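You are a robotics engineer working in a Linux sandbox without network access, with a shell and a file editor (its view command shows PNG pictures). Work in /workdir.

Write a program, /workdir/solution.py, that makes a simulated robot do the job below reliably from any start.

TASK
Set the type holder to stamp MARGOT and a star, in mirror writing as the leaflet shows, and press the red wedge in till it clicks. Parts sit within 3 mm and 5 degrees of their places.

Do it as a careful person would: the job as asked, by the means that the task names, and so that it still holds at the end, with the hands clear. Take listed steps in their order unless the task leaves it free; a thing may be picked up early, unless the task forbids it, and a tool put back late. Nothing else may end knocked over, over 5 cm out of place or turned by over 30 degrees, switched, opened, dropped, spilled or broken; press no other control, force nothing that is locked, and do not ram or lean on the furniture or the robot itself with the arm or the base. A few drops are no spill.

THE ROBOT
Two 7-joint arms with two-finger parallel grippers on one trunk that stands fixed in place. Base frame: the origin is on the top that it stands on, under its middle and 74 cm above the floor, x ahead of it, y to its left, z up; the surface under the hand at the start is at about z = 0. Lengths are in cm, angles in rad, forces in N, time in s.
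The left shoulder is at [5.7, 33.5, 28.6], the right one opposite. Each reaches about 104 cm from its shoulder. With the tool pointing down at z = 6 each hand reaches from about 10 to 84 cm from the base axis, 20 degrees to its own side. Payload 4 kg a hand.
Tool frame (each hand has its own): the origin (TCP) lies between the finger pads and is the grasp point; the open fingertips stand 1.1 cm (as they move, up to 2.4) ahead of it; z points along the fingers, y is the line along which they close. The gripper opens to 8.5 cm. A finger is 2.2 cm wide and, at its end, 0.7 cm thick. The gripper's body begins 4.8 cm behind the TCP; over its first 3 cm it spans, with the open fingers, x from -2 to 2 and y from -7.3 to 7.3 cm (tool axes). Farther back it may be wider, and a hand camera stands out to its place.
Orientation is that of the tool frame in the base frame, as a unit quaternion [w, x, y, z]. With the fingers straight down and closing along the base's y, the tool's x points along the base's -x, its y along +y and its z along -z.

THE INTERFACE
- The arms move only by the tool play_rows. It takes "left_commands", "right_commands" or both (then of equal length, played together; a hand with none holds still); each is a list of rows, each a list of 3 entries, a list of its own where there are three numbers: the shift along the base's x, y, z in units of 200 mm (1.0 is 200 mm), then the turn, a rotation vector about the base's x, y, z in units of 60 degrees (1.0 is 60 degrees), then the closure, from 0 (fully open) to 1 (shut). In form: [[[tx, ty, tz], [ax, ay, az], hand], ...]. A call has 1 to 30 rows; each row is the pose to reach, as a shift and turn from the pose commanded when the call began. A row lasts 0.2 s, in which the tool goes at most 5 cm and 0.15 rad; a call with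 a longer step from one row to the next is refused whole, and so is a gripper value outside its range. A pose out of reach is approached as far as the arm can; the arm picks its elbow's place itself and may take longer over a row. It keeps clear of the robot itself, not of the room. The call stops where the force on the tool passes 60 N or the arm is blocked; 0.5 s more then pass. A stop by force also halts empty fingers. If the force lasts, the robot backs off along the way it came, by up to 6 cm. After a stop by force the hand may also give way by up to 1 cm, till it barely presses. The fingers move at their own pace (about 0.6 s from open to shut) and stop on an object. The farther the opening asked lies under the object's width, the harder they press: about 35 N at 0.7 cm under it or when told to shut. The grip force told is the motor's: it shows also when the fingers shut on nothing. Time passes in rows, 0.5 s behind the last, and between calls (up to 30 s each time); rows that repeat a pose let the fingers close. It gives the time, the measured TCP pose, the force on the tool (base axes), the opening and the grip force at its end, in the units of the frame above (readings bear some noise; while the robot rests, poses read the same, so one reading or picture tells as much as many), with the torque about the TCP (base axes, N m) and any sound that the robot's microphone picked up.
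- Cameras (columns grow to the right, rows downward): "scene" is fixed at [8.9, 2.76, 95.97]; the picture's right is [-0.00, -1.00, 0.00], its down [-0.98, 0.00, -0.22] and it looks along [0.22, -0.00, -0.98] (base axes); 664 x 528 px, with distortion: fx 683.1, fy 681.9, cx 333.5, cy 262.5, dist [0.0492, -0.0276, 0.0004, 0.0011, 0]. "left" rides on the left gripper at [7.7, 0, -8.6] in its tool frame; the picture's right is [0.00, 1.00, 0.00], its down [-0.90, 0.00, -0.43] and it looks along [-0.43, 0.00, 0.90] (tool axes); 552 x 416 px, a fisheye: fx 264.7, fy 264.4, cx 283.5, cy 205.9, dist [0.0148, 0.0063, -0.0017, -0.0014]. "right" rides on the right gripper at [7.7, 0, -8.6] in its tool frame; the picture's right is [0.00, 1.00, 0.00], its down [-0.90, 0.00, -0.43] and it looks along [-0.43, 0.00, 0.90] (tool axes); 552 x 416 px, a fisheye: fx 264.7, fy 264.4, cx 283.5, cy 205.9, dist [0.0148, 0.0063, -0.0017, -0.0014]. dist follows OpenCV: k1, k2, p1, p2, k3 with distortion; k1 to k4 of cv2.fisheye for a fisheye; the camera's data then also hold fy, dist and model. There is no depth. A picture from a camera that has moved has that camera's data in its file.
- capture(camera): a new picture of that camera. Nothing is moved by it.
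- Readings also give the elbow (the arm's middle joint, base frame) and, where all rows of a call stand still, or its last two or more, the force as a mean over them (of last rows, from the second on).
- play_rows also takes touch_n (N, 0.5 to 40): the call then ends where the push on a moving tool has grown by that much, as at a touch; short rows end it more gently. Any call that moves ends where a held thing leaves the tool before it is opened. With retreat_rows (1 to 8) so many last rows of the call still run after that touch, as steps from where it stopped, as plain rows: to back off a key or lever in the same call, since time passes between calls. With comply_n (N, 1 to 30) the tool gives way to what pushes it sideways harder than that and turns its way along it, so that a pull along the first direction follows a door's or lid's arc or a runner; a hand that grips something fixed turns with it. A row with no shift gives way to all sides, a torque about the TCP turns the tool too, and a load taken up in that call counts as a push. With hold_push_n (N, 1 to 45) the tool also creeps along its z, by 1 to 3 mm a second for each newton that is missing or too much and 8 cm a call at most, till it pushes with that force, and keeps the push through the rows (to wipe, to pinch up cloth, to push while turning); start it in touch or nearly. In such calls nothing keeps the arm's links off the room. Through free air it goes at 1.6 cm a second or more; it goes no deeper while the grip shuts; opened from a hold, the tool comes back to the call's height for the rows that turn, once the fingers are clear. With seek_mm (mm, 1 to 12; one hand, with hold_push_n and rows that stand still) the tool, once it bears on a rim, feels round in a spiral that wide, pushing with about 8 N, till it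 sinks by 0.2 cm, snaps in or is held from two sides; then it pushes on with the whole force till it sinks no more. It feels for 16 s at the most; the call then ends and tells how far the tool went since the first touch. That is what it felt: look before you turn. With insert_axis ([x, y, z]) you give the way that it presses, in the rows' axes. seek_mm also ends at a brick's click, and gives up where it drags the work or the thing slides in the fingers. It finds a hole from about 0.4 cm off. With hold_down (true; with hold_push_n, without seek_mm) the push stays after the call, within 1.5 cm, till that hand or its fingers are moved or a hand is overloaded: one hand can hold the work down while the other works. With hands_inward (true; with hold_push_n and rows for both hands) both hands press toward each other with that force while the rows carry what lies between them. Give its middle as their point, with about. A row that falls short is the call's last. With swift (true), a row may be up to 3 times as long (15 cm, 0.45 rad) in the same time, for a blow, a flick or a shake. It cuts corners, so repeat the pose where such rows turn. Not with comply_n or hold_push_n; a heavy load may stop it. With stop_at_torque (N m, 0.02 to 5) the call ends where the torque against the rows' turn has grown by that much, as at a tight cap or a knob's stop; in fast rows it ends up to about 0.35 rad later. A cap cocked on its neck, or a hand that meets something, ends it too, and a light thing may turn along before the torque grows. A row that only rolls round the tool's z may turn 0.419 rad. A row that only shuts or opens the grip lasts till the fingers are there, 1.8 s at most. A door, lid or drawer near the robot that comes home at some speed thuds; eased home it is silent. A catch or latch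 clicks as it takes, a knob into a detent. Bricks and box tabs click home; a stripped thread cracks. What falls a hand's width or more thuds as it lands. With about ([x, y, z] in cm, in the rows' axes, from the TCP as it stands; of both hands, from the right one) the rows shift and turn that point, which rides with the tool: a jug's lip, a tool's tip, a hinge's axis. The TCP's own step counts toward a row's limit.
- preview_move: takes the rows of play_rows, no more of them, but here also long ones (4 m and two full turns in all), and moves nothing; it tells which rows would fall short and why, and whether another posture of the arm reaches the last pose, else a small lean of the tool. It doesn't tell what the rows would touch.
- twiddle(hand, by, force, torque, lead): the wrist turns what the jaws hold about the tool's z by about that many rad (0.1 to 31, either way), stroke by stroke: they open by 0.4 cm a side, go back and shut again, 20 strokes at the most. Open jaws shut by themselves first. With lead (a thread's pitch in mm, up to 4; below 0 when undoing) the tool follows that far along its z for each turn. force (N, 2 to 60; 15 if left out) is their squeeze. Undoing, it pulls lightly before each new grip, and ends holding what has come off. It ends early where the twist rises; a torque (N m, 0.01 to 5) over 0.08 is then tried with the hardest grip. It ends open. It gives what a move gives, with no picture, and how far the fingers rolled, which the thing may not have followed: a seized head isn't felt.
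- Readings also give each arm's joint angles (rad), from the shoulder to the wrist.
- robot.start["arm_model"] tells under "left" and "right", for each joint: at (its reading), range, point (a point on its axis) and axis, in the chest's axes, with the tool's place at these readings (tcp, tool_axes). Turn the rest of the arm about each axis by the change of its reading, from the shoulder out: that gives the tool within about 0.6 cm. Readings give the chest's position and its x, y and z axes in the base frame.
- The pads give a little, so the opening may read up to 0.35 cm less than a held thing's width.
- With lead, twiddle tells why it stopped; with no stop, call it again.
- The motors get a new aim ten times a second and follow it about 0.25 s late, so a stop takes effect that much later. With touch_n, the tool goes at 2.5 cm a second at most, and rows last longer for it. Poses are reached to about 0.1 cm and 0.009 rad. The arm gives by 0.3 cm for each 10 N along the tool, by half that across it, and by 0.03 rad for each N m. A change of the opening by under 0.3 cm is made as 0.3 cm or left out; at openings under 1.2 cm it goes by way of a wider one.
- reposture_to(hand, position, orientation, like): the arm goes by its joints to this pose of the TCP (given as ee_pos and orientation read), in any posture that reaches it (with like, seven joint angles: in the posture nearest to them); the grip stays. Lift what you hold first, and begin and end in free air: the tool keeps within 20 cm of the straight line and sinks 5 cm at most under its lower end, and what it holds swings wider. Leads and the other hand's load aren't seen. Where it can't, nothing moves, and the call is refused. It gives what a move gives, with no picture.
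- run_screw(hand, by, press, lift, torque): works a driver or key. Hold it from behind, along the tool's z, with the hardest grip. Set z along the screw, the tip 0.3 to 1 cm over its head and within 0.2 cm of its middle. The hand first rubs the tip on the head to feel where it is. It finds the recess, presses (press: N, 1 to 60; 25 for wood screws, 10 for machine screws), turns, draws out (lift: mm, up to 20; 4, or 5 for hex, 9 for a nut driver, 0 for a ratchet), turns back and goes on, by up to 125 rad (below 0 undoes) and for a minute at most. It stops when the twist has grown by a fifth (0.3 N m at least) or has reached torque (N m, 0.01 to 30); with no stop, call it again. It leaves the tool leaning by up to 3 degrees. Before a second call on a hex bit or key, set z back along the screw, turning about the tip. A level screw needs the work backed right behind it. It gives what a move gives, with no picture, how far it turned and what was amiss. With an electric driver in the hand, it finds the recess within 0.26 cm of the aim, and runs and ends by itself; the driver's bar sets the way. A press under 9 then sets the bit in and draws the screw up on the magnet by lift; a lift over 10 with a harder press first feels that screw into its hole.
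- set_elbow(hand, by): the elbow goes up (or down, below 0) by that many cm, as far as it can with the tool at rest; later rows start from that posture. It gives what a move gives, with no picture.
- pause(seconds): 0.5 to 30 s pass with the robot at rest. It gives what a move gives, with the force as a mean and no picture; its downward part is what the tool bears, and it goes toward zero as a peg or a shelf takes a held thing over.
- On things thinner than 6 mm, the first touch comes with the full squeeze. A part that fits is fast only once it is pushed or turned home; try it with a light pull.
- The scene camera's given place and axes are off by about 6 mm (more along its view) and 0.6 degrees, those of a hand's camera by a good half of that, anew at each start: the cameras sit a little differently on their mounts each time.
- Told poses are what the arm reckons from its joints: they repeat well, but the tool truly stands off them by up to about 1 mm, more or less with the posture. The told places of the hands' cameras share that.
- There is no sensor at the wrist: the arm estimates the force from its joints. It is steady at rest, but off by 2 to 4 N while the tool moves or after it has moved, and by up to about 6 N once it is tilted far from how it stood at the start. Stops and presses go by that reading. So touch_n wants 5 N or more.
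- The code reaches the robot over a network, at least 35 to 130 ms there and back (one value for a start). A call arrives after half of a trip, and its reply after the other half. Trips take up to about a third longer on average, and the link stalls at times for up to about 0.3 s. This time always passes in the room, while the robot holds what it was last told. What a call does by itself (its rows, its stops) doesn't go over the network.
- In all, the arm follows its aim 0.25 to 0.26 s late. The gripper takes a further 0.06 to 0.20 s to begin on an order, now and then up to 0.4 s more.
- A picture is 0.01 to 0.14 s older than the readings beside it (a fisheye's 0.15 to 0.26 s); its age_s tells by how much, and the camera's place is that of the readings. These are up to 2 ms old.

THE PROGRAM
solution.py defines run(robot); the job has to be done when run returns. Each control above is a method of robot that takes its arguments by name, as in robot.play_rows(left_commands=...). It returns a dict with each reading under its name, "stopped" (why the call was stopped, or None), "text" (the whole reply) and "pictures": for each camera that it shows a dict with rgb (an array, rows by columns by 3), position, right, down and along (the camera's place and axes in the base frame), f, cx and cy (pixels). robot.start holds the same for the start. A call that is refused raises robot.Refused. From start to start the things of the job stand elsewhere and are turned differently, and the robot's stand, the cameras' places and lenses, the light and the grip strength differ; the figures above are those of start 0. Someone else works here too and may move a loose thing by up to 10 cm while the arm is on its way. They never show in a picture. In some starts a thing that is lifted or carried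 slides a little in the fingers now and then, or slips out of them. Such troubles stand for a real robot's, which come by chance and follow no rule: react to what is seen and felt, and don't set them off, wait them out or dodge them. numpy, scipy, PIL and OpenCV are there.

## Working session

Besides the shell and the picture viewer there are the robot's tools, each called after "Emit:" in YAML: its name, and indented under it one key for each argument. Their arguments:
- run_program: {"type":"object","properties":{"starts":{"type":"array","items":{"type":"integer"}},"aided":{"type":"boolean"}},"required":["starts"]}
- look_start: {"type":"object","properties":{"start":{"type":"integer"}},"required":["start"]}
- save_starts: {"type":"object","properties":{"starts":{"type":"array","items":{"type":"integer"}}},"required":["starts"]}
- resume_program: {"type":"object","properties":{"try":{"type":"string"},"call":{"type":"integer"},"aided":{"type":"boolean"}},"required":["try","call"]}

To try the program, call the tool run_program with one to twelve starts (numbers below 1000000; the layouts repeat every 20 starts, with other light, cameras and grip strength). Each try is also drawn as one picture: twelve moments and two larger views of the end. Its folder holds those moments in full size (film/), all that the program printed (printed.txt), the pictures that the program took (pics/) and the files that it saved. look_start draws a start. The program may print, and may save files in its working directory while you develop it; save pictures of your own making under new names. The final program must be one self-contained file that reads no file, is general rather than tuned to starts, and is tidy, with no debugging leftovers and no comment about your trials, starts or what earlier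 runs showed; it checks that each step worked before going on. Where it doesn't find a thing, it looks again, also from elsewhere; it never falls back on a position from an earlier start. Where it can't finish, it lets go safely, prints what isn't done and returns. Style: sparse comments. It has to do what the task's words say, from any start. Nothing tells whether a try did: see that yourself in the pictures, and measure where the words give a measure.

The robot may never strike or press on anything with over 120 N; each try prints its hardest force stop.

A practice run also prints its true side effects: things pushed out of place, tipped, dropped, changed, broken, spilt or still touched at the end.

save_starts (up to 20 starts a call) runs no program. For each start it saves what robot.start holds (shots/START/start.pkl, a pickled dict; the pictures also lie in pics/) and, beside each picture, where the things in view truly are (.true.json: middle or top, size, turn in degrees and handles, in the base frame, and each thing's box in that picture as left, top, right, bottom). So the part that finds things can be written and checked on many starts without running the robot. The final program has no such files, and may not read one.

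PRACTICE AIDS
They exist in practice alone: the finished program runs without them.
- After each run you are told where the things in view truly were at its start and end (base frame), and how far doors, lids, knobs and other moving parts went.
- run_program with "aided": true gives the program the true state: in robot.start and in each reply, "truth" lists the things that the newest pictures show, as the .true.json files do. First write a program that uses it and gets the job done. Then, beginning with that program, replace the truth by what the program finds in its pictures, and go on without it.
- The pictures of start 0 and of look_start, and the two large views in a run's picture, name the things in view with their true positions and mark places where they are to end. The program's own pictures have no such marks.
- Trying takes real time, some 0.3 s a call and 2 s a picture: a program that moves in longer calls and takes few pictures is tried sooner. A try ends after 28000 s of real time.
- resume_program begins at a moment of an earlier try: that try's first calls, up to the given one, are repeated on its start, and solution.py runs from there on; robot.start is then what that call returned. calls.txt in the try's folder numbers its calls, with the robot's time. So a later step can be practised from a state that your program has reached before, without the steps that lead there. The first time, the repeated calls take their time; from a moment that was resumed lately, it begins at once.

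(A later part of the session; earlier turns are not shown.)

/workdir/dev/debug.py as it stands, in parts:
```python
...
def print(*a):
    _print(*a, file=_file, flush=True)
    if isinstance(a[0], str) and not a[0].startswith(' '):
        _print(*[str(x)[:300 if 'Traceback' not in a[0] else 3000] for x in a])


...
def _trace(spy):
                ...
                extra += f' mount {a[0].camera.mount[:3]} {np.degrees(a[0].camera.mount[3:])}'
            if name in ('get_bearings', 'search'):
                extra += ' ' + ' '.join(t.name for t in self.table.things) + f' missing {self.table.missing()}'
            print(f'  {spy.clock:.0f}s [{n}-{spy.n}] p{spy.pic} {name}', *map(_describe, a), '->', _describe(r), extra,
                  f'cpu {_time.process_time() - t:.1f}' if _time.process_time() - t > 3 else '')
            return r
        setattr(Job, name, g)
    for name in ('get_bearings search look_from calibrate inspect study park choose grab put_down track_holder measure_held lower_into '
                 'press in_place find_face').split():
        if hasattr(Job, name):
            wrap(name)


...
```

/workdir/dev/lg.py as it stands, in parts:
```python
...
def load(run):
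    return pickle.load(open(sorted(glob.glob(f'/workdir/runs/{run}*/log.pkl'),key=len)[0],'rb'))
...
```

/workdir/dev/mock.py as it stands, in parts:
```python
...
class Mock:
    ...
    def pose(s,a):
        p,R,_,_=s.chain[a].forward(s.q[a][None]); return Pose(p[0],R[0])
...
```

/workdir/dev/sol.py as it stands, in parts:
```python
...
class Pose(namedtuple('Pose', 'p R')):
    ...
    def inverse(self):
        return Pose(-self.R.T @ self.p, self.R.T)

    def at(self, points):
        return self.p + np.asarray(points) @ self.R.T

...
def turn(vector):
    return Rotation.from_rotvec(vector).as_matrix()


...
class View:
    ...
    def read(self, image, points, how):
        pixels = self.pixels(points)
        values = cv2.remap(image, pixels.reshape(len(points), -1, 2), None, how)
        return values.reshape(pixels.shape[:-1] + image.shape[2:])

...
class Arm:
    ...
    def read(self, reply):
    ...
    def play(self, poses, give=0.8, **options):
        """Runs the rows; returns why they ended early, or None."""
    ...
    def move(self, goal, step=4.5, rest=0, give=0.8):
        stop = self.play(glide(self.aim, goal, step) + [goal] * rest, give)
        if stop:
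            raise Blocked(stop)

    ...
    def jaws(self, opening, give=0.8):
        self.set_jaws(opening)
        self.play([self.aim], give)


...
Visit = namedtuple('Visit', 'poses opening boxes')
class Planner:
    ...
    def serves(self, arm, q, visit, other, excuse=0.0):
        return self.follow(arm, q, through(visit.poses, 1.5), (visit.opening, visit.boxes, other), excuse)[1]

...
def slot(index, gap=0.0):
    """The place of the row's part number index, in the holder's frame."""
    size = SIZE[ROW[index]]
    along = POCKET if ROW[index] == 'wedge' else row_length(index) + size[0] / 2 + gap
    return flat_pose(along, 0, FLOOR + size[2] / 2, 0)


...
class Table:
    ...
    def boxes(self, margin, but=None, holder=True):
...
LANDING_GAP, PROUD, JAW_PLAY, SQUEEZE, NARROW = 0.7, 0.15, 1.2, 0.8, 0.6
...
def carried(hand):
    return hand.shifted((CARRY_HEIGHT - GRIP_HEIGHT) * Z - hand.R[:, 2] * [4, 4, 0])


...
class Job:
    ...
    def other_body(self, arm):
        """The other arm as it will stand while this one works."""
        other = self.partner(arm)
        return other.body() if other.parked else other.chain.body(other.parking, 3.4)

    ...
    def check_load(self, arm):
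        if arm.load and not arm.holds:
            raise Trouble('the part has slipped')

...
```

Emit:
run_program:
  starts: [140,146,148,150,154,155,157,158,125,136,129,144]
  aided: true

```text
start 140: the program ran to its end; ended at 468 s after 263 calls; force stops 0; side effects: none; picture: runs/020_start140/film.png
truly, at the start (base frame, cm): type holder middle [35.7, 6.5, 1.0], turned -92.0 degrees; blank spacer middle [47.5, 7.2, 1.1], turned 35.0 degrees; star type middle [29.0, 6.4, 1.3], turned 105.0 degrees; letter t type middle [33.4, 32.3, 1.3], turned 26.0 degrees; letter o type middle [31.9, -11.0, 1.3], turned 98.0 degrees; letter g type middle [23.1, -1.0, 1.3], turned 24.0 degrees; letter r type middle [41.6, 15.0, 1.3], turned 49.0 degrees; letter a type middle [16.0, -0.5, 1.3], turned 78.0 degrees; letter m type middle [44.6, 2.0, 1.3], turned -56.0 degrees; blank spacer middle [41.0, 6.5, 1.1], turned -163.0 degrees; locking wedge middle [28.0, -26.5, 0.7], turned -51.0 degrees; letter l type middle [43.0, -15.5, 1.3], turned -90.0 degrees; name stamp leaflet middle [60.4, 0.5, 13.3], turned -90.0 degrees; letter k type middle [26.0, 26.5, 1.3], turned -90.0 degrees
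truly, at the end (base frame, cm): type holder middle [35.7, 6.5, 1.0], turned -92.0 degrees; blank spacer middle [35.3, -5.2, 1.9], turned 88.0 degrees; star type middle [35.7, 7.6, 2.1], turned -92.0 degrees; letter t type middle [35.7, 5.7, 2.1], turned -92.0 degrees; letter o type middle [35.6, 4.0, 2.1], turned 88.0 degrees; letter g type middle [35.5, 2.1, 2.1], turned -92.0 degrees; letter r type middle [35.5, 0.4, 2.1], turned -92.0 degrees; letter a type middle [35.4, -1.3, 2.1], turned -92.0 degrees; letter m type middle [35.4, -3.4, 2.1], turned -92.0 degrees; blank spacer middle [35.7, 9.3, 1.9], turned -92.0 degrees; locking wedge middle [35.2, -6.7, 1.9], turned -91.0 degrees; letter k type middle [26.0, 26.5, 1.3], turned -90.0 degrees
T: the part has slipped
wedge: there is no free way
The row is set and the wedge has clicked.
clock 468 calls 263 pics 49 real 981

start 146: the program ran to its end; ended at 508 s after 285 calls; force stops 0; side effects: none; picture: runs/020_start146/film.png
truly, at the start (base frame, cm): type holder middle [19.0, -10.9, 1.0], turned 4.0 degrees; blank spacer middle [19.1, 4.2, 1.1], turned -130.0 degrees; star type middle [18.3, -33.4, 1.3], turned -5.0 degrees; letter t type middle [25.4, 6.0, 1.3], turned -8.0 degrees; letter o type middle [10.0, -4.8, 1.3], turned -53.0 degrees; letter g type middle [16.4, -0.7, 1.3], turned 74.0 degrees; letter r type middle [15.8, 11.2, 1.3], turned 107.0 degrees; letter a type middle [28.5, -19.2, 1.3], turned 52.0 degrees; letter m type middle [24.1, -2.3, 1.3], turned -93.0 degrees; blank spacer middle [9.9, -22.0, 1.1], turned -21.0 degrees; locking wedge middle [23.6, 11.4, 0.7], turned -33.0 degrees; name stamp leaflet middle [45.8, -9.5, 13.3], turned -92.0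 degrees; letter l type middle [28.0, -25.5, 1.3], turned -90.0 degrees
truly, at the end (base frame, cm): type holder middle [19.0, -10.9, 1.0], turned 4.0 degrees; blank spacer middle [16.2, -11.1, 1.9], turned -176.0 degrees; star type middle [17.9, -11.0, 2.1], turned 4.0 degrees; letter t type middle [19.7, -10.9, 2.1], turned 4.0 degrees; letter o type middle [21.5, -10.7, 2.1], turned 4.0 degrees; letter g type middle [23.4, -10.6, 2.1], turned 4.0 degrees; letter r type middle [25.0, -10.5, 2.1], turned 4.0 degrees; letter a type middle [26.8, -10.3, 2.1], turned 4.0 degrees; letter m type middle [28.9, -10.2, 2.1], turned 4.0 degrees; blank spacer middle [30.6, -10.1, 1.9], turned 4.0 degrees; locking wedge middle [32.1, -10.0, 1.9], turned -176.0 degrees; brown leather ring middle [28.0, 37.9, 0.5], turned -90.0 degrees; cream leather ring middle [20.5, 37.9, 0.5], turned -90.0 degrees; black leather ring middle [28.0, 44.7, 0.5], turned -90.0 degrees; letter l type middle [28.0, -25.5, 1.3], turned -90.0 degrees; black leather ring middle [20.5, 44.7, 0.5], turned -90.0 degrees
star: there is no free way
wedge: there is no room for the grasp
The row is set and the wedge has clicked.
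clock 508 calls 285 pics 49 real 1134

start 148: the program ran to its end; ended at 414 s after 222 calls; force stops 0; side effects: none; picture: runs/020_start148/film.png
truly, at the start (base frame, cm): type holder middle [27.5, 4.7, 1.0], turned -106.0 degrees; blank spacer middle [13.3, 2.6, 1.1], turned 60.0 degrees; star type middle [10.8, -5.1, 1.3], turned -71.0 degrees; letter t type middle [16.8, -12.6, 1.3], turned 24.0 degrees; letter o type middle [26.6, -13.2, 1.3], turned -176.0 degrees; letter g type middle [33.1, 28.8, 1.3], turned 84.0 degrees; letter r type middle [38.0, -3.4, 1.3], turned 27.0 degrees; letter a type middle [23.4, -27.4, 1.3], turned 126.0 degrees; letter m type middle [37.8, 18.6, 1.3], turned 80.0 degrees; blank spacer middle [22.9, -35.1, 1.1], turned 91.0 degrees; locking wedge middle [10.3, -23.9, 0.7], turned -123.0 degrees; name stamp leaflet middle [51.1, -6.7, 13.3], turned -89.0 degrees; letter l type middle [33.0, -20.5, 1.3], turned -90.0 degrees; letter k type middle [16.0, 21.5, 1.3], turned -90.0 degrees; brown leather ring middle [33.0, 42.9, 0.5], turned -90.0 degrees
truly, at the end (base frame, cm): type holder middle [27.5, 4.7, 1.0], turned -106.0 degrees; blank spacer middle [28.2, 7.3, 1.9], turned 74.0 degrees; star type middle [27.8, 5.7, 2.1], turned -106.0 degrees; letter t type middle [27.3, 4.0, 2.1], turned -106.0 degrees; letter o type middle [26.8, 2.3, 2.1], turned -106.0 degrees; letter g type middle [26.3, 0.4, 2.1], turned -106.0 degrees; letter r type middle [25.8, -1.2, 2.1], turned -106.0 degrees; letter a type middle [25.4, -2.9, 2.1], turned -106.0 degrees; letter m type middle [24.8, -4.9, 2.1], turned -106.0 degrees; blank spacer middle [24.4, -6.6, 1.9], turned 74.0 degrees; locking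 wedge middle [24.0, -8.0, 1.9], turned 74.0 degrees; cream leather ring middle [25.5, 42.9, 0.5], turned -90.0 degrees; brown leather ring middle [33.0, 42.9, 0.5], turned -90.0 degrees; brown leather ring middle [18.0, 42.9, 0.5], turned -90.0 degrees
The row is set and the wedge has clicked.
clock 414 calls 222 pics 40 real 879

start 150: the program ran to its end; ended at 374 s after 218 calls; force stops 0; side effects: none; picture: runs/020_start150/film.png
truly, at the start (base frame, cm): type holder middle [34.2, -6.6, 1.0], turned -113.0 degrees; blank spacer middle [49.7, 6.3, 1.1], turned 113.0 degrees; star type middle [42.3, -44.1, 1.3], turned 113.0 degrees; letter t type middle [20.0, -26.2, 1.3], turned -11.0 degrees; letter o type middle [37.1, -41.0, 1.3], turned -36.0 degrees; letter g type middle [13.8, -7.6, 1.3], turned 34.0 degrees; letter r type middle [34.6, -29.0, 1.3], turned 180.0 degrees; letter a type middle [45.6, -13.2, 1.3], turned 156.0 degrees; letter m type middle [21.4, 7.6, 1.3], turned -69.0 degrees; blank spacer middle [46.9, 1.5, 1.1], turned 136.0 degrees; locking wedge middle [21.9, 1.8, 0.7], turned 122.0 degrees; name stamp leaflet middle [60.1, -17.9, 13.3], turned -91.0 degrees; letter l type middle [43.0, -30.5, 1.3], turned -90.0 degrees; letter k type middle [26.0, 11.5, 1.3], turned -90.0 degrees
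truly, at the end (base frame, cm): type holder middle [34.2, -6.6, 1.0], turned -113.0 degrees; blank spacer middle [29.7, -17.3, 1.9], turned 67.0 degrees; star type middle [34.6, -5.6, 2.1], turned -113.0 degrees; letter t type middle [33.9, -7.3, 2.1], turned -113.0 degrees; letter o type middle [33.2, -8.9, 2.1], turned 67.0 degrees; letter g type middle [32.5, -10.6, 2.1], turned -113.0 degrees; letter r type middle [31.9, -12.2, 2.1], turned -113.0 degrees; letter a type middle [31.2, -13.8, 2.1], turned -113.0 degrees; letter m type middle [30.3, -15.7, 2.1], turned -113.0 degrees; blank spacer middle [35.2, -4.0, 1.9], turned 67.0 degrees; locking wedge middle [29.1, -18.7, 1.9], turned -113.0 degrees; brown leather ring middle [28.0, 39.7, 0.5], turned -90.0 degrees; brown leather ring middle [28.0, 32.9, 0.5], turned -90.0 degrees; black leather ring middle [35.5, 39.7, 0.5], turned -90.0 degrees; cream leather ring middle [35.5, 32.9, 0.5], turned -90.0 degrees; cream leather ring middle [28.0, 46.5, 0.5], turned -90.0 degrees
The row is set and the wedge has clicked.
clock 374 calls 218 pics 40 real 809

start 154: the program ran to its end; ended at 397 s after 237 calls; force stops 0; side effects: none; picture: runs/020_start154/film.png
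truly, at the start (base frame, cm): type holder middle [26.1, -0.9, 1.0], turned -90.0 degrees; blank spacer middle [21.2, 4.6, 1.1], turned 13.0 degrees; star type middle [14.0, -2.1, 1.3], turned 13.0 degrees; letter t type middle [36.5, 24.9, 1.3], turned 71.0 degrees; letter o type middle [6.4, -13.0, 1.3], turned -93.0 degrees; letter g type middle [8.3, 0.7, 1.3], turned 173.0 degrees; letter r type middle [28.2, 27.5, 1.3], turned -163.0 degrees; letter a type middle [20.6, -16.2, 1.3], turned 30.0 degrees; letter m type middle [33.9, -8.7, 1.3], turned -55.0 degrees; blank spacer middle [7.5, -18.0, 1.1], turned -69.0 degrees; locking wedge middle [20.7, -1.7, 0.7], turned 90.0 degrees; name stamp leaflet middle [48.8, 0.7, 13.3], turned -94.0 degrees; letter l type middle [33.0, -15.5, 1.3], turned -90.0 degrees; letter k type middle [16.0, 26.5, 1.3], turned -90.0 degrees; brown leather ring middle [33.0, 47.9, 0.5], turned -90.0 degrees
truly, at the end (base frame, cm): type holder middle [26.1, -0.9, 1.0], turned -90.0 degrees; blank spacer middle [26.1, 1.8, 1.9], turned 90.0 degrees; star type middle [26.1, 0.1, 2.1], turned -90.0 degrees; letter t type middle [26.1, -1.7, 2.1], turned -90.0 degrees; letter o type middle [26.1, -3.4, 2.1], turned -90.0 degrees; letter g type middle [26.1, -5.3, 2.1], turned -90.0 degrees; letter r type middle [26.1, -7.0, 2.1], turned -90.0 degrees; letter a type middle [26.1, -8.8, 2.1], turned -90.0 degrees; letter m type middle [26.1, -10.9, 2.1], turned -90.0 degrees; blank spacer middle [26.1, -12.6, 1.9], turned -90.0 degrees; locking wedge middle [26.1, -14.1, 1.9], turned 90.0 degrees
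The row is set and the wedge has clicked.
clock 397 calls 237 pics 42 real 876

start 155: the program ran to its end; ended at 395 s after 227 calls; force stops 0; side effects: none; picture: runs/020_start155/film.png
truly, at the start (base frame, cm): type holder middle [37.6, 7.9, 1.0], turned -101.0 degrees; blank spacer middle [43.8, 30.8, 1.1], turned -121.0 degrees; star type middle [17.4, -8.1, 1.3], turned -90.0 degrees; letter t type middle [45.7, -2.1, 1.3], turned -173.0 degrees; letter o type middle [23.0, -8.0, 1.3], turned 22.0 degrees; letter g type middle [22.5, 5.5, 1.3], turned 97.0 degrees; letter r type middle [28.9, 15.7, 1.3], turned -128.0 degrees; letter a type middle [42.4, -22.2, 1.3], turned 23.0 degrees; letter m type middle [20.3, 19.5, 1.3], turned 83.0 degrees; blank spacer middle [34.8, -17.2, 1.1], turned 157.0 degrees; locking wedge middle [25.8, -26.6, 0.7], turned 97.0 degrees; letter l type middle [43.0, -15.5, 1.3], turned -90.0 degrees; name stamp leaflet middle [59.2, -1.7, 13.3], turned -90.0 degrees; letter k type middle [26.0, 26.5, 1.3], turned -90.0 degrees; brown leather ring middle [43.0, 47.9, 0.5], turned -90.0 degrees; cream leather ring middle [35.5, 47.9, 0.5], turned -90.0 degrees
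truly, at the end (base frame, cm): type holder middle [37.6, 7.9, 1.0], turned -101.0 degrees; blank spacer middle [38.1, 10.6, 1.9], turned -101.0 degrees; star type middle [37.8, 9.0, 2.1], turned -101.0 degrees; letter t type middle [37.4, 7.2, 2.1], turned -101.0 degrees; letter o type middle [37.2, 5.5, 2.1], turned 79.0 degrees; letter g type middle [36.8, 3.6, 2.1], turned -101.0 degrees; letter r type middle [36.5, 1.9, 2.1], turned -101.0 degrees; letter a type middle [36.2, 0.2, 2.1], turned -101.0 degrees; letter m type middle [35.7, -1.8, 2.1], turned -101.0 degrees; blank spacer middle [35.4, -3.6, 1.9], turned -101.0 degrees; locking wedge middle [35.1, -5.0, 1.9], turned 79.0 degrees; letter k type middle [26.0, 26.5, 1.3], turned -90.0 degrees; brown leather ring middle [28.0, 47.9, 0.5], turned -90.0 degrees
wedge: the part has slipped
The row is set and the wedge has clicked.
clock 395 calls 227 pics 42 real 892

start 157: the program ran to its end; ended at 400 s after 244 calls; force stops 0; side effects: none; picture: runs/020_start157/film.png
truly, at the start (base frame, cm): type holder middle [35.0, -4.2, 1.0], turned -90.0 degrees; blank spacer middle [32.0, 27.4, 1.1], turned -103.0 degrees; star type middle [40.7, -1.5, 1.3], turned -109.0 degrees; letter t type middle [30.2, -28.7, 1.3], turned 139.0 degrees; letter o type middle [29.7, 3.7, 1.3], turned 66.0 degrees; letter g type middle [34.0, 22.0, 1.3], turned 68.0 degrees; letter r type middle [41.7, 12.3, 1.3], turned -37.0 degrees; letter a type middle [42.4, -8.4, 1.3], turned -175.0 degrees; letter m type middle [42.5, 4.5, 1.3], turned -109.0 degrees; blank spacer middle [11.2, -17.5, 1.1], turned 154.0 degrees; locking wedge middle [21.6, -11.3, 0.7], turned -9.0 degrees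; letter l type middle [43.0, -25.5, 1.3], turned -90.0 degrees; name stamp leaflet middle [59.4, -13.4, 13.3], turned -92.0 degrees; letter k type middle [26.0, 16.5, 1.3], turned -90.0 degrees; brown leather ring middle [43.0, 37.9, 0.5], turned -90.0 degrees; cream leather ring middle [35.5, 37.9, 0.5], turned -90.0 degrees
truly, at the end (base frame, cm): type holder middle [35.0, -4.2, 1.0], turned -90.0 degrees; blank spacer middle [35.0, -1.5, 1.9], turned -90.0 degrees; star type middle [35.0, -3.2, 2.1], turned -90.0 degrees; letter t type middle [35.0, -5.0, 2.1], turned -90.0 degrees; letter o type middle [35.0, -6.7, 2.1], turned 90.0 degrees; letter g type middle [35.0, -8.6, 2.1], turned -90.0 degrees; letter r type middle [35.0, -10.3, 2.1], turned -90.0 degrees; letter a type middle [35.0, -12.1, 2.1], turned -90.0 degrees; letter m type middle [35.0, -14.2, 2.1], turned -90.0 degrees; blank spacer middle [35.0, -15.9, 1.9], turned 90.0 degrees; locking wedge middle [35.0, -17.4, 1.9], turned 90.0 degrees; brown leather ring middle [28.0, 37.9, 0.5], turned -90.0 degrees; brown leather ring middle [28.0, 44.7, 0.5], turned -90.0 degrees; cream leather ring middle [35.5, 37.9, 0.5], turned -90.0 degrees; black leather ring middle [35.5, 44.7, 0.5], turned -90.0 degrees
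spacer: there is no room for the grasp
spacer: there is no room for the grasp
R: the part has slipped
The row is set and the wedge has clicked.
clock 400 calls 244 pics 45 real 912

start 158: the program ran to its end; ended at 392 s after 230 calls; force stops 0; side effects: none; picture: runs/020_start158/film.png
truly, at the start (base frame, cm): type holder middle [32.4, -1.5, 1.0], turned 100.0 degrees; blank spacer middle [18.8, 4.4, 1.1], turned -39.0 degrees; star type middle [27.2, -22.3, 1.3], turned 32.0 degrees; letter t type middle [12.9, -7.3, 1.3], turned -37.0 degrees; letter o type middle [43.3, -21.8, 1.3], turned 72.0 degrees; letter g type middle [44.6, 9.7, 1.3], turned -116.0 degrees; letter r type middle [27.3, 17.5, 1.3], turned -60.0 degrees; letter a type middle [40.4, 5.3, 1.3], turned -137.0 degrees; letter m type middle [22.6, 15.6, 1.3], turned -169.0 degrees; blank spacer middle [7.5, -12.2, 1.1], turned 114.0 degrees; locking wedge middle [39.9, -5.8, 0.7], turned -166.0 degrees; name stamp leaflet middle [61.1, 0.9, 13.3], turned -91.0 degrees; letter l type middle [43.0, -15.5, 1.3], turned -90.0 degrees; letter k type middle [26.0, 26.5, 1.3], turned -90.0 degrees
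truly, at the end (base frame, cm): type holder middle [32.4, -1.5, 1.0], turned 100.0 degrees; blank spacer middle [32.9, -4.2, 1.9], turned -80.0 degrees; star type middle [32.6, -2.5, 2.1], turned 100.0 degrees; letter t type middle [32.3, -0.7, 2.1], turned 100.0 degrees; letter o type middle [32.0, 1.0, 2.1], turned 100.0 degrees; letter g type middle [31.6, 2.9, 2.1], turned 100.0 degrees; letter r type middle [31.4, 4.5, 2.1], turned 100.0 degrees; letter a type middle [31.1, 6.2, 2.1], turned 100.0 degrees; letter m type middle [30.8, 8.3, 2.1], turned 100.0 degrees; blank spacer middle [30.5, 10.1, 1.9], turned 100.0 degrees; locking wedge middle [30.2, 11.5, 1.9], turned -80.0 degrees; letter k type middle [26.0, 26.5, 1.3], turned -90.0 degrees; brown leather ring middle [28.0, 47.9, 0.5], turned -90.0 degrees
The row is set and the wedge has clicked.
clock 392 calls 230 pics 42 real 844

start 125: the program ran to its end; ended at 440 s after 232 calls; force stops 0; side effects: none; picture: runs/020_start125/film.png
truly, at the start (base frame, cm): type holder middle [30.0, -4.2, 1.0], turned -90.0 degrees; blank spacer middle [38.8, -6.8, 1.1], turned -145.0 degrees; star type middle [30.8, -36.3, 1.3], turned 77.0 degrees; letter t type middle [19.2, 0.1, 1.3], turned 119.0 degrees; letter o type middle [24.0, -1.1, 1.3], turned -113.0 degrees; letter g type middle [17.7, -7.0, 1.3], turned 157.0 degrees; letter r type middle [38.8, 5.6, 1.3], turned 72.0 degrees; letter a type middle [13.2, -24.5, 1.3], turned 12.0 degrees; letter m type middle [29.7, 21.3, 1.3], turned -107.0 degrees; blank spacer middle [6.2, -14.4, 1.1], turned 140.0 degrees; locking wedge middle [35.5, -17.8, 0.7], turned 8.0 degrees; name stamp leaflet middle [55.5, -5.9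, 13.3], turned -88.0 degrees; letter l type middle [38.0, -25.5, 1.3], turned -90.0 degrees; letter k type middle [21.0, 16.5, 1.3], turned -90.0 degrees
truly, at the end (base frame, cm): type holder middle [30.0, -4.2, 1.0], turned -90.0 degrees; blank spacer middle [30.0, -1.5, 1.9], turned -90.0 degrees; star type middle [30.0, -3.2, 2.1], turned -90.0 degrees; letter t type middle [30.0, -5.0, 2.1], turned -90.0 degrees; letter o type middle [30.0, -6.7, 2.1], turned -90.0 degrees; letter g type middle [30.0, -8.6, 2.1], turned -90.0 degrees; letter r type middle [30.0, -10.3, 2.1], turned -90.0 degrees; letter a type middle [30.0, -12.1, 2.1], turned -90.0 degrees; letter m type middle [30.0, -14.2, 2.1], turned -90.0 degrees; blank spacer middle [30.0, -15.9, 1.9], turned 90.0 degrees; locking wedge middle [30.0, -17.4, 1.9], turned -90.0 degrees; cream leather ring middle [30.5, 37.9, 0.5], turned -90.0 degrees; brown leather ring middle [23.0, 37.9, 0.5], turned -90.0 degrees; black leather ring middle [30.5, 44.7, 0.5], turned -90.0 degrees; brown leather ring middle [23.0, 44.7, 0.5], turned -90.0 degrees; brown leather ring middle [38.0, 37.9, 0.5], turned -90.0 degrees
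The row is set and the wedge has clicked.
clock 440 calls 232 pics 43 real 949

start 136: the program ran to its end; ended at 425 s after 244 calls; force stops 0; side effects: none; picture: runs/020_start136/film.png
truly, at the start (base frame, cm): type holder middle [33.1, 2.7, 1.0], turned -83.0 degrees; blank spacer middle [26.3, 8.9, 1.1], turned 18.0 degrees; star type middle [30.4, -22.1, 1.3], turned 19.0 degrees; letter t type middle [7.0, 19.0, 1.3], turned -134.0 degrees; letter o type middle [18.7, -19.2, 1.3], turned -51.0 degrees; letter g type middle [17.6, -2.6, 1.3], turned 81.0 degrees; letter r type middle [23.0, 17.7, 1.3], turned -53.0 degrees; letter a type middle [19.7, -28.0, 1.3], turned -179.0 degrees; letter m type middle [32.6, 20.7, 1.3], turned -6.0 degrees; blank spacer middle [25.3, -1.9, 1.1], turned 124.0 degrees; locking wedge middle [42.1, -1.4, 0.7], turned -84.0 degrees; letter l type middle [38.0, -15.5, 1.3], turned -90.0 degrees; name stamp leaflet middle [56.1, -1.0, 13.3], turned -90.0 degrees; letter k type middle [21.0, 26.5, 1.3], turned -90.0 degrees
truly, at the end (base frame, cm): type holder middle [33.1, 2.7, 1.0], turned -83.0 degrees; blank spacer middle [32.7, 5.5, 1.9], turned 97.0 degrees; star type middle [33.0, 3.8, 2.1], turned -83.0 degrees; letter t type middle [33.2, 2.0, 2.1], turned -83.0 degrees; letter o type middle [33.4, 0.3, 2.1], turned -83.0 degrees; letter g type middle [33.6, -1.6, 2.1], turned -83.0 degrees; letter r type middle [33.8, -3.3, 2.1], turned -83.0 degrees; letter a type middle [34.0, -5.0, 2.1], turned -83.0 degrees; letter m type middle [34.3, -7.1, 2.1], turned -83.0 degrees; blank spacer middle [34.5, -8.9, 1.9], turned 97.0 degrees; locking wedge middle [34.7, -10.3, 1.9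], turned 97.0 degrees; letter k type middle [21.0, 26.5, 1.3], turned -90.0 degrees; cream leather ring middle [30.5, 47.9, 0.5], turned -90.0 degrees; brown leather ring middle [23.0, 47.9, 0.5], turned -90.0 degrees
A: the part has slipped
The row is set and the wedge has clicked.
clock 425 calls 244 pics 45 real 904

start 129: the program ran to its end; ended at 373 s after 215 calls; force stops 0; side effects: none; picture: runs/020_start129/film.png
truly, at the start (base frame, cm): type holder middle [45.3, -35.1, 1.0], turned 17.0 degrees; blank spacer middle [26.2, 7.1, 1.1], turned -112.0 degrees; star type middle [23.5, -3.3, 1.3], turned 111.0 degrees; letter t type middle [25.5, -8.2, 1.3], turned 6.0 degrees; letter o type middle [38.5, -14.4, 1.3], turned 140.0 degrees; letter g type middle [34.4, -6.1, 1.3], turned 0.0 degrees; letter r type middle [24.4, 17.1, 1.3], turned 82.0 degrees; letter a type middle [30.4, -1.1, 1.3], turned -83.0 degrees; letter m type middle [37.0, 1.5, 1.3], turned -24.0 degrees; blank spacer middle [41.5, -5.5, 1.1], turned 94.0 degrees; locking wedge middle [42.2, 10.0, 0.7], turned 146.0 degrees; name stamp leaflet middle [56.5, -1.7, 13.3], turned -87.0 degrees; letter l type middle [43.0, -20.5, 1.3], turned -90.0 degrees; letter k type middle [26.0, 21.5, 1.3], turned -90.0 degrees; brown leather ring middle [43.0, 42.9, 0.5], turned -90.0 degrees; cream leather ring middle [35.5, 42.9, 0.5], turned -90.0 degrees
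truly, at the end (base frame, cm): type holder middle [45.3, -35.1, 1.0], turned 17.0 degrees; blank spacer middle [56.4, -31.6, 1.9], turned -163.0 degrees; star type middle [44.2, -35.4, 2.1], turned 17.0 degrees; letter t type middle [46.0, -34.9, 2.1], turned 17.0 degrees; letter o type middle [47.6, -34.3, 2.1], turned 17.0 degrees; letter g type middle [49.4, -33.7, 2.1], turned 17.0 degrees; letter r type middle [51.1, -33.3, 2.1], turned 17.0 degrees; letter a type middle [52.7, -32.7, 2.1], turned 17.0 degrees; letter m type middle [54.7, -32.1, 2.1], turned 17.0 degrees; blank spacer middle [42.6, -35.9, 1.9], turned 17.0 degrees; locking wedge middle [57.8, -31.1, 1.9], turned -163.0 degrees; brown leather ring middle [28.0, 42.9, 0.5], turned -90.0 degrees; cream leather ring middle [35.5, 42.9, 0.5], turned -90.0 degrees
O: the jaws found 1.40 cm instead of 2.20
The row is set and the wedge has clicked.
clock 373 calls 215 pics 41 real 816

start 144: the program ran to its end; ended at 523 s after 277 calls; force stops 0; side effects: none; picture: runs/020_start144/film.png
truly, at the start (base frame, cm): type holder middle [23.0, -16.9, 1.0], turned 97.0 degrees; blank spacer middle [34.2, -4.8, 1.1], turned -162.0 degrees; star type middle [26.7, -39.1, 1.3], turned -163.0 degrees; letter t type middle [5.0, -12.9, 1.3], turned -83.0 degrees; letter o type middle [17.4, -50.2, 1.3], turned -75.0 degrees; letter g type middle [19.0, 20.1, 1.3], turned -166.0 degrees; letter r type middle [12.0, -3.9, 1.3], turned -177.0 degrees; letter a type middle [17.0, -39.3, 1.3], turned -179.0 degrees; letter m type middle [44.1, 3.8, 1.3], turned -125.0 degrees; blank spacer middle [22.5, 2.0, 1.1], turned 8.0 degrees; locking wedge middle [4.1, -21.9, 0.7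], turned 53.0 degrees; name stamp leaflet middle [48.6, -26.6, 13.3], turned -88.0 degrees; letter l type middle [33.0, -30.5, 1.3], turned -90.0 degrees
truly, at the end (base frame, cm): type holder middle [23.0, -16.9, 1.0], turned 97.0 degrees; blank spacer middle [21.7, -5.3, 1.9], turned -83.0 degrees; star type middle [23.1, -18.0, 2.1], turned 96.0 degrees; letter t type middle [23.0, -16.2, 2.1], turned 96.0 degrees; letter o type middle [22.8, -14.4, 2.1], turned 96.0 degrees; letter g type middle [22.5, -12.5, 2.1], turned 96.0 degrees; letter r type middle [22.4, -10.9, 2.1], turned 96.0 degrees; letter a type middle [22.1, -9.2, 2.1], turned 96.0 degrees; letter m type middle [21.9, -7.1, 2.1], turned 96.0 degrees; blank spacer middle [23.3, -19.7, 1.9], turned -83.0 degrees; locking wedge middle [21.5, -3.9, 1.9], turned 96.0 degrees; name stamp leaflet middle [48.6, -26.6, 13.3], turned -88.0 degrees; black leather ring middle [25.5, 39.7, 0.5], turned -90.0 degrees; letter l type middle [33.0, -30.5, 1.3], turned -90.0 degrees; cream leather ring middle [25.5, 32.9, 0.5], turned -90.0 degrees; black leather ring middle [33.0, 39.7, 0.5], turned -90.0 degrees
The row is set and the wedge has clicked.
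clock 522 calls 277 pics 48 real 1141
```

```bash
cd /workdir/runs; ls 020_start140; cat 020_start140/printed.txt | head; grep -h -B6 -A10 "jaws found" 020_start129/trace.txt | cut -c1-230 | head -30; grep -c REFUSED 020_*/trace.txt; grep -h "stop=[^N]" 020_*/trace.txt | cut -c1-200 | head
```

```text
calls.txt
film
film.png
log.pkl
pics
printed.txt
solution.py
trace.txt
T: the part has slipped
wedge: there is no free way
The row is set and the wedge has clicked.
clock 468 calls 263 pics 49 real 981
  114s [57-57] p11 track_holder . 3.50 -> True  holder err [-0.02 -0.01] 0.3 
  114s [57-57] p11 measure_held right . T [0.55 0.   2.47] -> ([ 0.5  -0.02  2.47] [-0.74 -0.    0.  ])  
  120s [57-60] p11 lower_into right [ 47.13 -34.49   4.52] (0.30 0.03) -> -0.02  
  124s [63-64] p12 in_place 2 -> True  holder err [-0.05 -0.02] 0.3 star(2.21, 0.03, 2.1)0/0 T(4.08, -0.01, 2.1)0/0 
  124s [64-64] p12 choose O@[ 38.54 -14.4    1.25]/-37 r0.99 3 -> (right [ 38.34 -14.25   3.72] [0.25 0.   2.47] None)  
  129s [65-66] p13 inspect right O@[ 38.57 -14.42   1.25]/140 r0.99 -> True  truth O d[ 0.07 -0.02 -0.05] yaw 140.0 tilt 0 
  135s [66-71] p13 grab right O@[ 38.57 -14.42   1.25]/140 r0.99 [ 38.38 -14.26   3.72] !! the jaws found 1.40 cm instead of 2.20
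O: the jaws found 1.40 cm instead of 2.20
  135s [71-71] p13 choose O@[ 38.57 -14.42   1.25]/140 r0.99 3 -> (right [ 38.77 -14.58   3.72] [0.25 0.   2.47] None)  
  137s [72-73] p14 inspect right O@[ 38.57 -14.42   1.25]/140 r0.99 -> False  truth L d[-4.43  6.08 -0.05] yaw -90.0 tilt 0 
  139s [73-75] p15 look_from [ 38.57 -14.42   1.25] 27 -> right  
  139s [75-75] p15 search . -> None  K G A L M spacer wedge R O missing set() 
  139s [75-75] p15 choose O@[ 30.25 -13.45   1.25]/-53 r0.99 3 -> (right [ 30.1  -13.25   3.72] [0.25 0.   2.47] None)  
  142s [76-77] p16 inspect right O@[ 30.21 -13.44   1.25]/-53 r0.99 -> True  truth O d[ 0.01 -0.04 -0.05] yaw 127.0 tilt 0 
  148s [77-81] p16 grab right O@[ 30.21 -13.44   1.25]/127 r0.99 [ 30.06 -13.24   3.72] -> None  
  152s [83-83] p17 track_holder . 3.50 -> True  holder err [-0.05 -0.02] 0.5 
  152s [83-83] p17 measure_held right . O [ 0.25 -0.    2.47] -> ([ 0.11 -0.01  2.47] [-0.79 -0.    0.  ])  
  158s [83-86] p17 lower_into right [ 48.35 -34.12   4.52] (0.30 0.03) -> -0.04  
020_start125/trace.txt:0
020_start129/trace.txt:1
020_start136/trace.txt:0
020_start140/trace.txt:0
020_start144/trace.txt:0
020_start146/trace.txt:3
020_start148/trace.txt:0
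020_start150/trace.txt:1
020_start154/trace.txt:0
020_start155/trace.txt:0
020_start157/trace.txt:0
020_start158/trace.txt:0
      [54] play_rows left stop=stopped in row 6 (left hand): the held thing left the tool; the commanded pose is now the measured one heard=None at [34.48, 21.49, 8.4] F [-0.3, 0.9, -1.0] open 1.25 
      [182] play_rows left stop=stopped in row 14 (left hand): the held thing left the tool; the commanded pose is now the measured one heard=None at [25.83, -26.53, 7.0] F [0.9, -0.6, 0.2] open 1.16 
      [122] play_rows right stop=stopped in row 4 (right hand): the held thing left the tool; the commanded pose is now the measured one heard=None at [38.44, 0.36, 8.53] F [2.5, -1.2, 0.1] open 1.34 
```

```bash
cd /workdir/runs; grep -h -B7 -A3 "no free way" 020_start140/trace.txt 020_start146/trace.txt | cut -c1-250; grep -h REFUSED 020_*/trace.txt | cut -c1-250 | head -5
```

```text
  394s [224-224] p44 choose wedge@[ 29.07 -23.97   0.7 ]/-51 lying r7.68 9 -> (right [ 28.04 -22.7    2.85] [-2.15  0.    1.63] .)  
      [226] reposture_to right stop=None heard=None at [26.33, 4.63, 40.78] F [0.9, -0.7, -1.1] open 4.03 
      [227] reposture_to right stop=None heard=None at [26.31, -20.6, 14.95] F [0.0, 0.4, 0.4] open 4.03 
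  407s [228-229] p45 inspect right wedge@[ 29.09 -23.82   0.7 ]/-51 lying r7.68 -> True  truth wedge d[-0.01  0.18  0.  ] yaw -51.0 tilt 90 
  413s [229-233] p45 grab right wedge@[ 29.09 -23.82   0.7 ]/-37 lying r7.68 [ 28.06 -22.56   2.85] -> None  
  424s [233-238] p45 put_down right . -> None  
  424s [238-238] p45 choose wedge@[ 29.07 -23.97   1.1 ]/-53 r7.68 9 -> (right [ 29.07 -23.97   3.72] [0.   0.   2.62] None)  
wedge: there is no free way
  424s [238-238] p45 choose wedge@[ 29.07 -23.97   1.1 ]/-53 r7.68 9 -> (right [ 29.07 -23.97   3.72] [0.   0.   2.62] None)  
      [240] reposture_to right stop=None heard=None at [27.46, -16.96, 34.01] F [1.0, -0.5, 0.0] open 3.99 
      [241] reposture_to right stop=None heard=None at [29.04, -23.92, 15.01] F [1.4, -0.5, -0.6] open 3.99 
--
  98s [42-48] p9 calibrate right -> None  mount [0.08 0.   0.16] [ 0.07  0.27 -0.02] 
  98s [48-48] p9 choose star@[ 18.5  -33.47   1.25]/-5 r0.99 1 -> (right [ 19.68 -33.58   3.2 ] [ 1.18 -0.    1.95] .)  
  109s [50-51] p10 inspect right star@[ 18.31 -33.35   1.25]/-6 r0.99 -> True  truth star d[ 0.01  0.05 -0.05] yaw -5.0 tilt 0 
  115s [51-55] p10 grab right star@[ 18.31 -33.35   1.25]/-6 r0.99 [ 19.49 -33.47   3.2 ] -> None  
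  123s [55-60] p10 put_down right . -> None  
  123s [60-60] p10 choose star@[ 20.   -24.     1.25]/-5 r0.99 1 -> (left [ 20.15 -24.01   3.72] [0.15 0.   2.47] None)  
  126s [60-61] p10 park right -> None  
star: there is no free way
  126s [61-61] p10 choose star@[ 20.   -24.     1.25]/-5 r0.99 1 -> (left [ 20.61 -24.06   3.44] [0.61 0.   2.19] .)  
      [62] reposture_to left stop=None heard=None at [21.05, 21.32, 44.48] F [1.1, 0.3, -0.3] open 3.35 
      [63] reposture_to left stop=None heard=None at [22.03, -24.19, 10.94] F [0.7, -0.6, -1.4] open 3.35 
      [190] REFUSED reposture_to it found no way there; nothing moved
      [13] REFUSED reposture_to it found no way there; nothing moved
      [14] REFUSED reposture_to it found no way there; nothing moved
      [259] REFUSED reposture_to it found no way there; nothing moved
      [193] REFUSED reposture_to it found no way there; nothing moved
```

```bash
cd /workdir/dev; cat > drop.py <<'E'


_P_TABLE, _P_HOLDER = 0.2, 0.2
_debug_run = run


def run(robot):
    rng = np.random.default_rng(int(robot.start['pictures']['scene']['rgb'].sum()) % 100000)
    count = {}

    def release(self, arm, what):
        closure = arm.closure
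        arm.jaws(arm.opening + 1.0)
        arm.closure = closure
        arm.play([arm.aim] * 3)
        print(f'DROP {arm.load.thing.name} {what} at {arm.pose.p.round(1)}')
        self.check_load(arm)

    grab, measure = Job.grab, Job.measure_held

    def grab2(self, arm, thing, grasp):
        grab(self, arm, thing, grasp)
        if count.get(thing.name, 0) < 1 and rng.random() < _P_TABLE and grasp.R[2, 2] < -0.99:
            a = rng.uniform(0, 2 * np.pi)
            goal = Pose(arm.aim.p + [*rng.normal(0, 1.5, 2), rng.uniform(1, 4)], turn(rng.uniform(0.6, 1.0) * np.array([np.cos(a), np.sin(a), 0])) @ arm.aim.R)
            if self.planner.serves(arm, arm.q[None], Visit([arm.aim, goal], 3.4, self.table.boxes(0.5)), self.other_body(arm))[0]:
                count[thing.name] = count.get(thing.name, 0) + 1
                arm.move(goal, rest=2)
                release(self, arm, 'tilted')

    def measure2(self, arm, view, name, grip):
        r = measure(self, arm, view, name, grip)
        if count.get(name, 0) < 1 and rng.random() < _P_HOLDER:
            count[name] = count.get(name, 0) + 1
            index = self.table.filled
            over = carried(self.table.holder.pose @ slot(index, LANDING_GAP) @ grip)
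            s = rng.choice([0, rng.random(), 1])
            goal = Pose(arm.aim.p + s * (over.p - arm.aim.p) + self.table.holder.pose.R[:, 1] * rng.choice([0, 0, rng.normal(0, 1)]), arm.aim.R)
            arm.move(goal, 1.5, rest=2)
            release(self, arm, f'over holder {self.table.holder.pose.inverse().at(goal.p).round(1)}')
        return r

    Job.grab, Job.measure_held = grab2, measure2
    _debug_run(robot)
E
cat > build.py <<'E'
import glob,sys
src=''.join(open(f).read() for f in sorted(glob.glob('/workdir/src/[a-z]_*.py')))
open('/workdir/dev/sol.py','w').write(src)
if len(sys.argv)>1:
    extra=''.join(open(f'/workdir/dev/{n}.py').read() for n in sys.argv[1:] if n!='final')
    open('/workdir/solution.py','w').write(src+extra)
E
sed -i "s/'press in_place find_face'/'press in_place find_face pick_off_holder pinch'/" debug.py; grep -n "pick_off" debug.py; python3 build.py debug drop; python3 -c "import ast;ast.parse(open('/workdir/solution.py').read())"
```

```text
98:                 'press in_place find_face pick_off_holder pinch').split():
```

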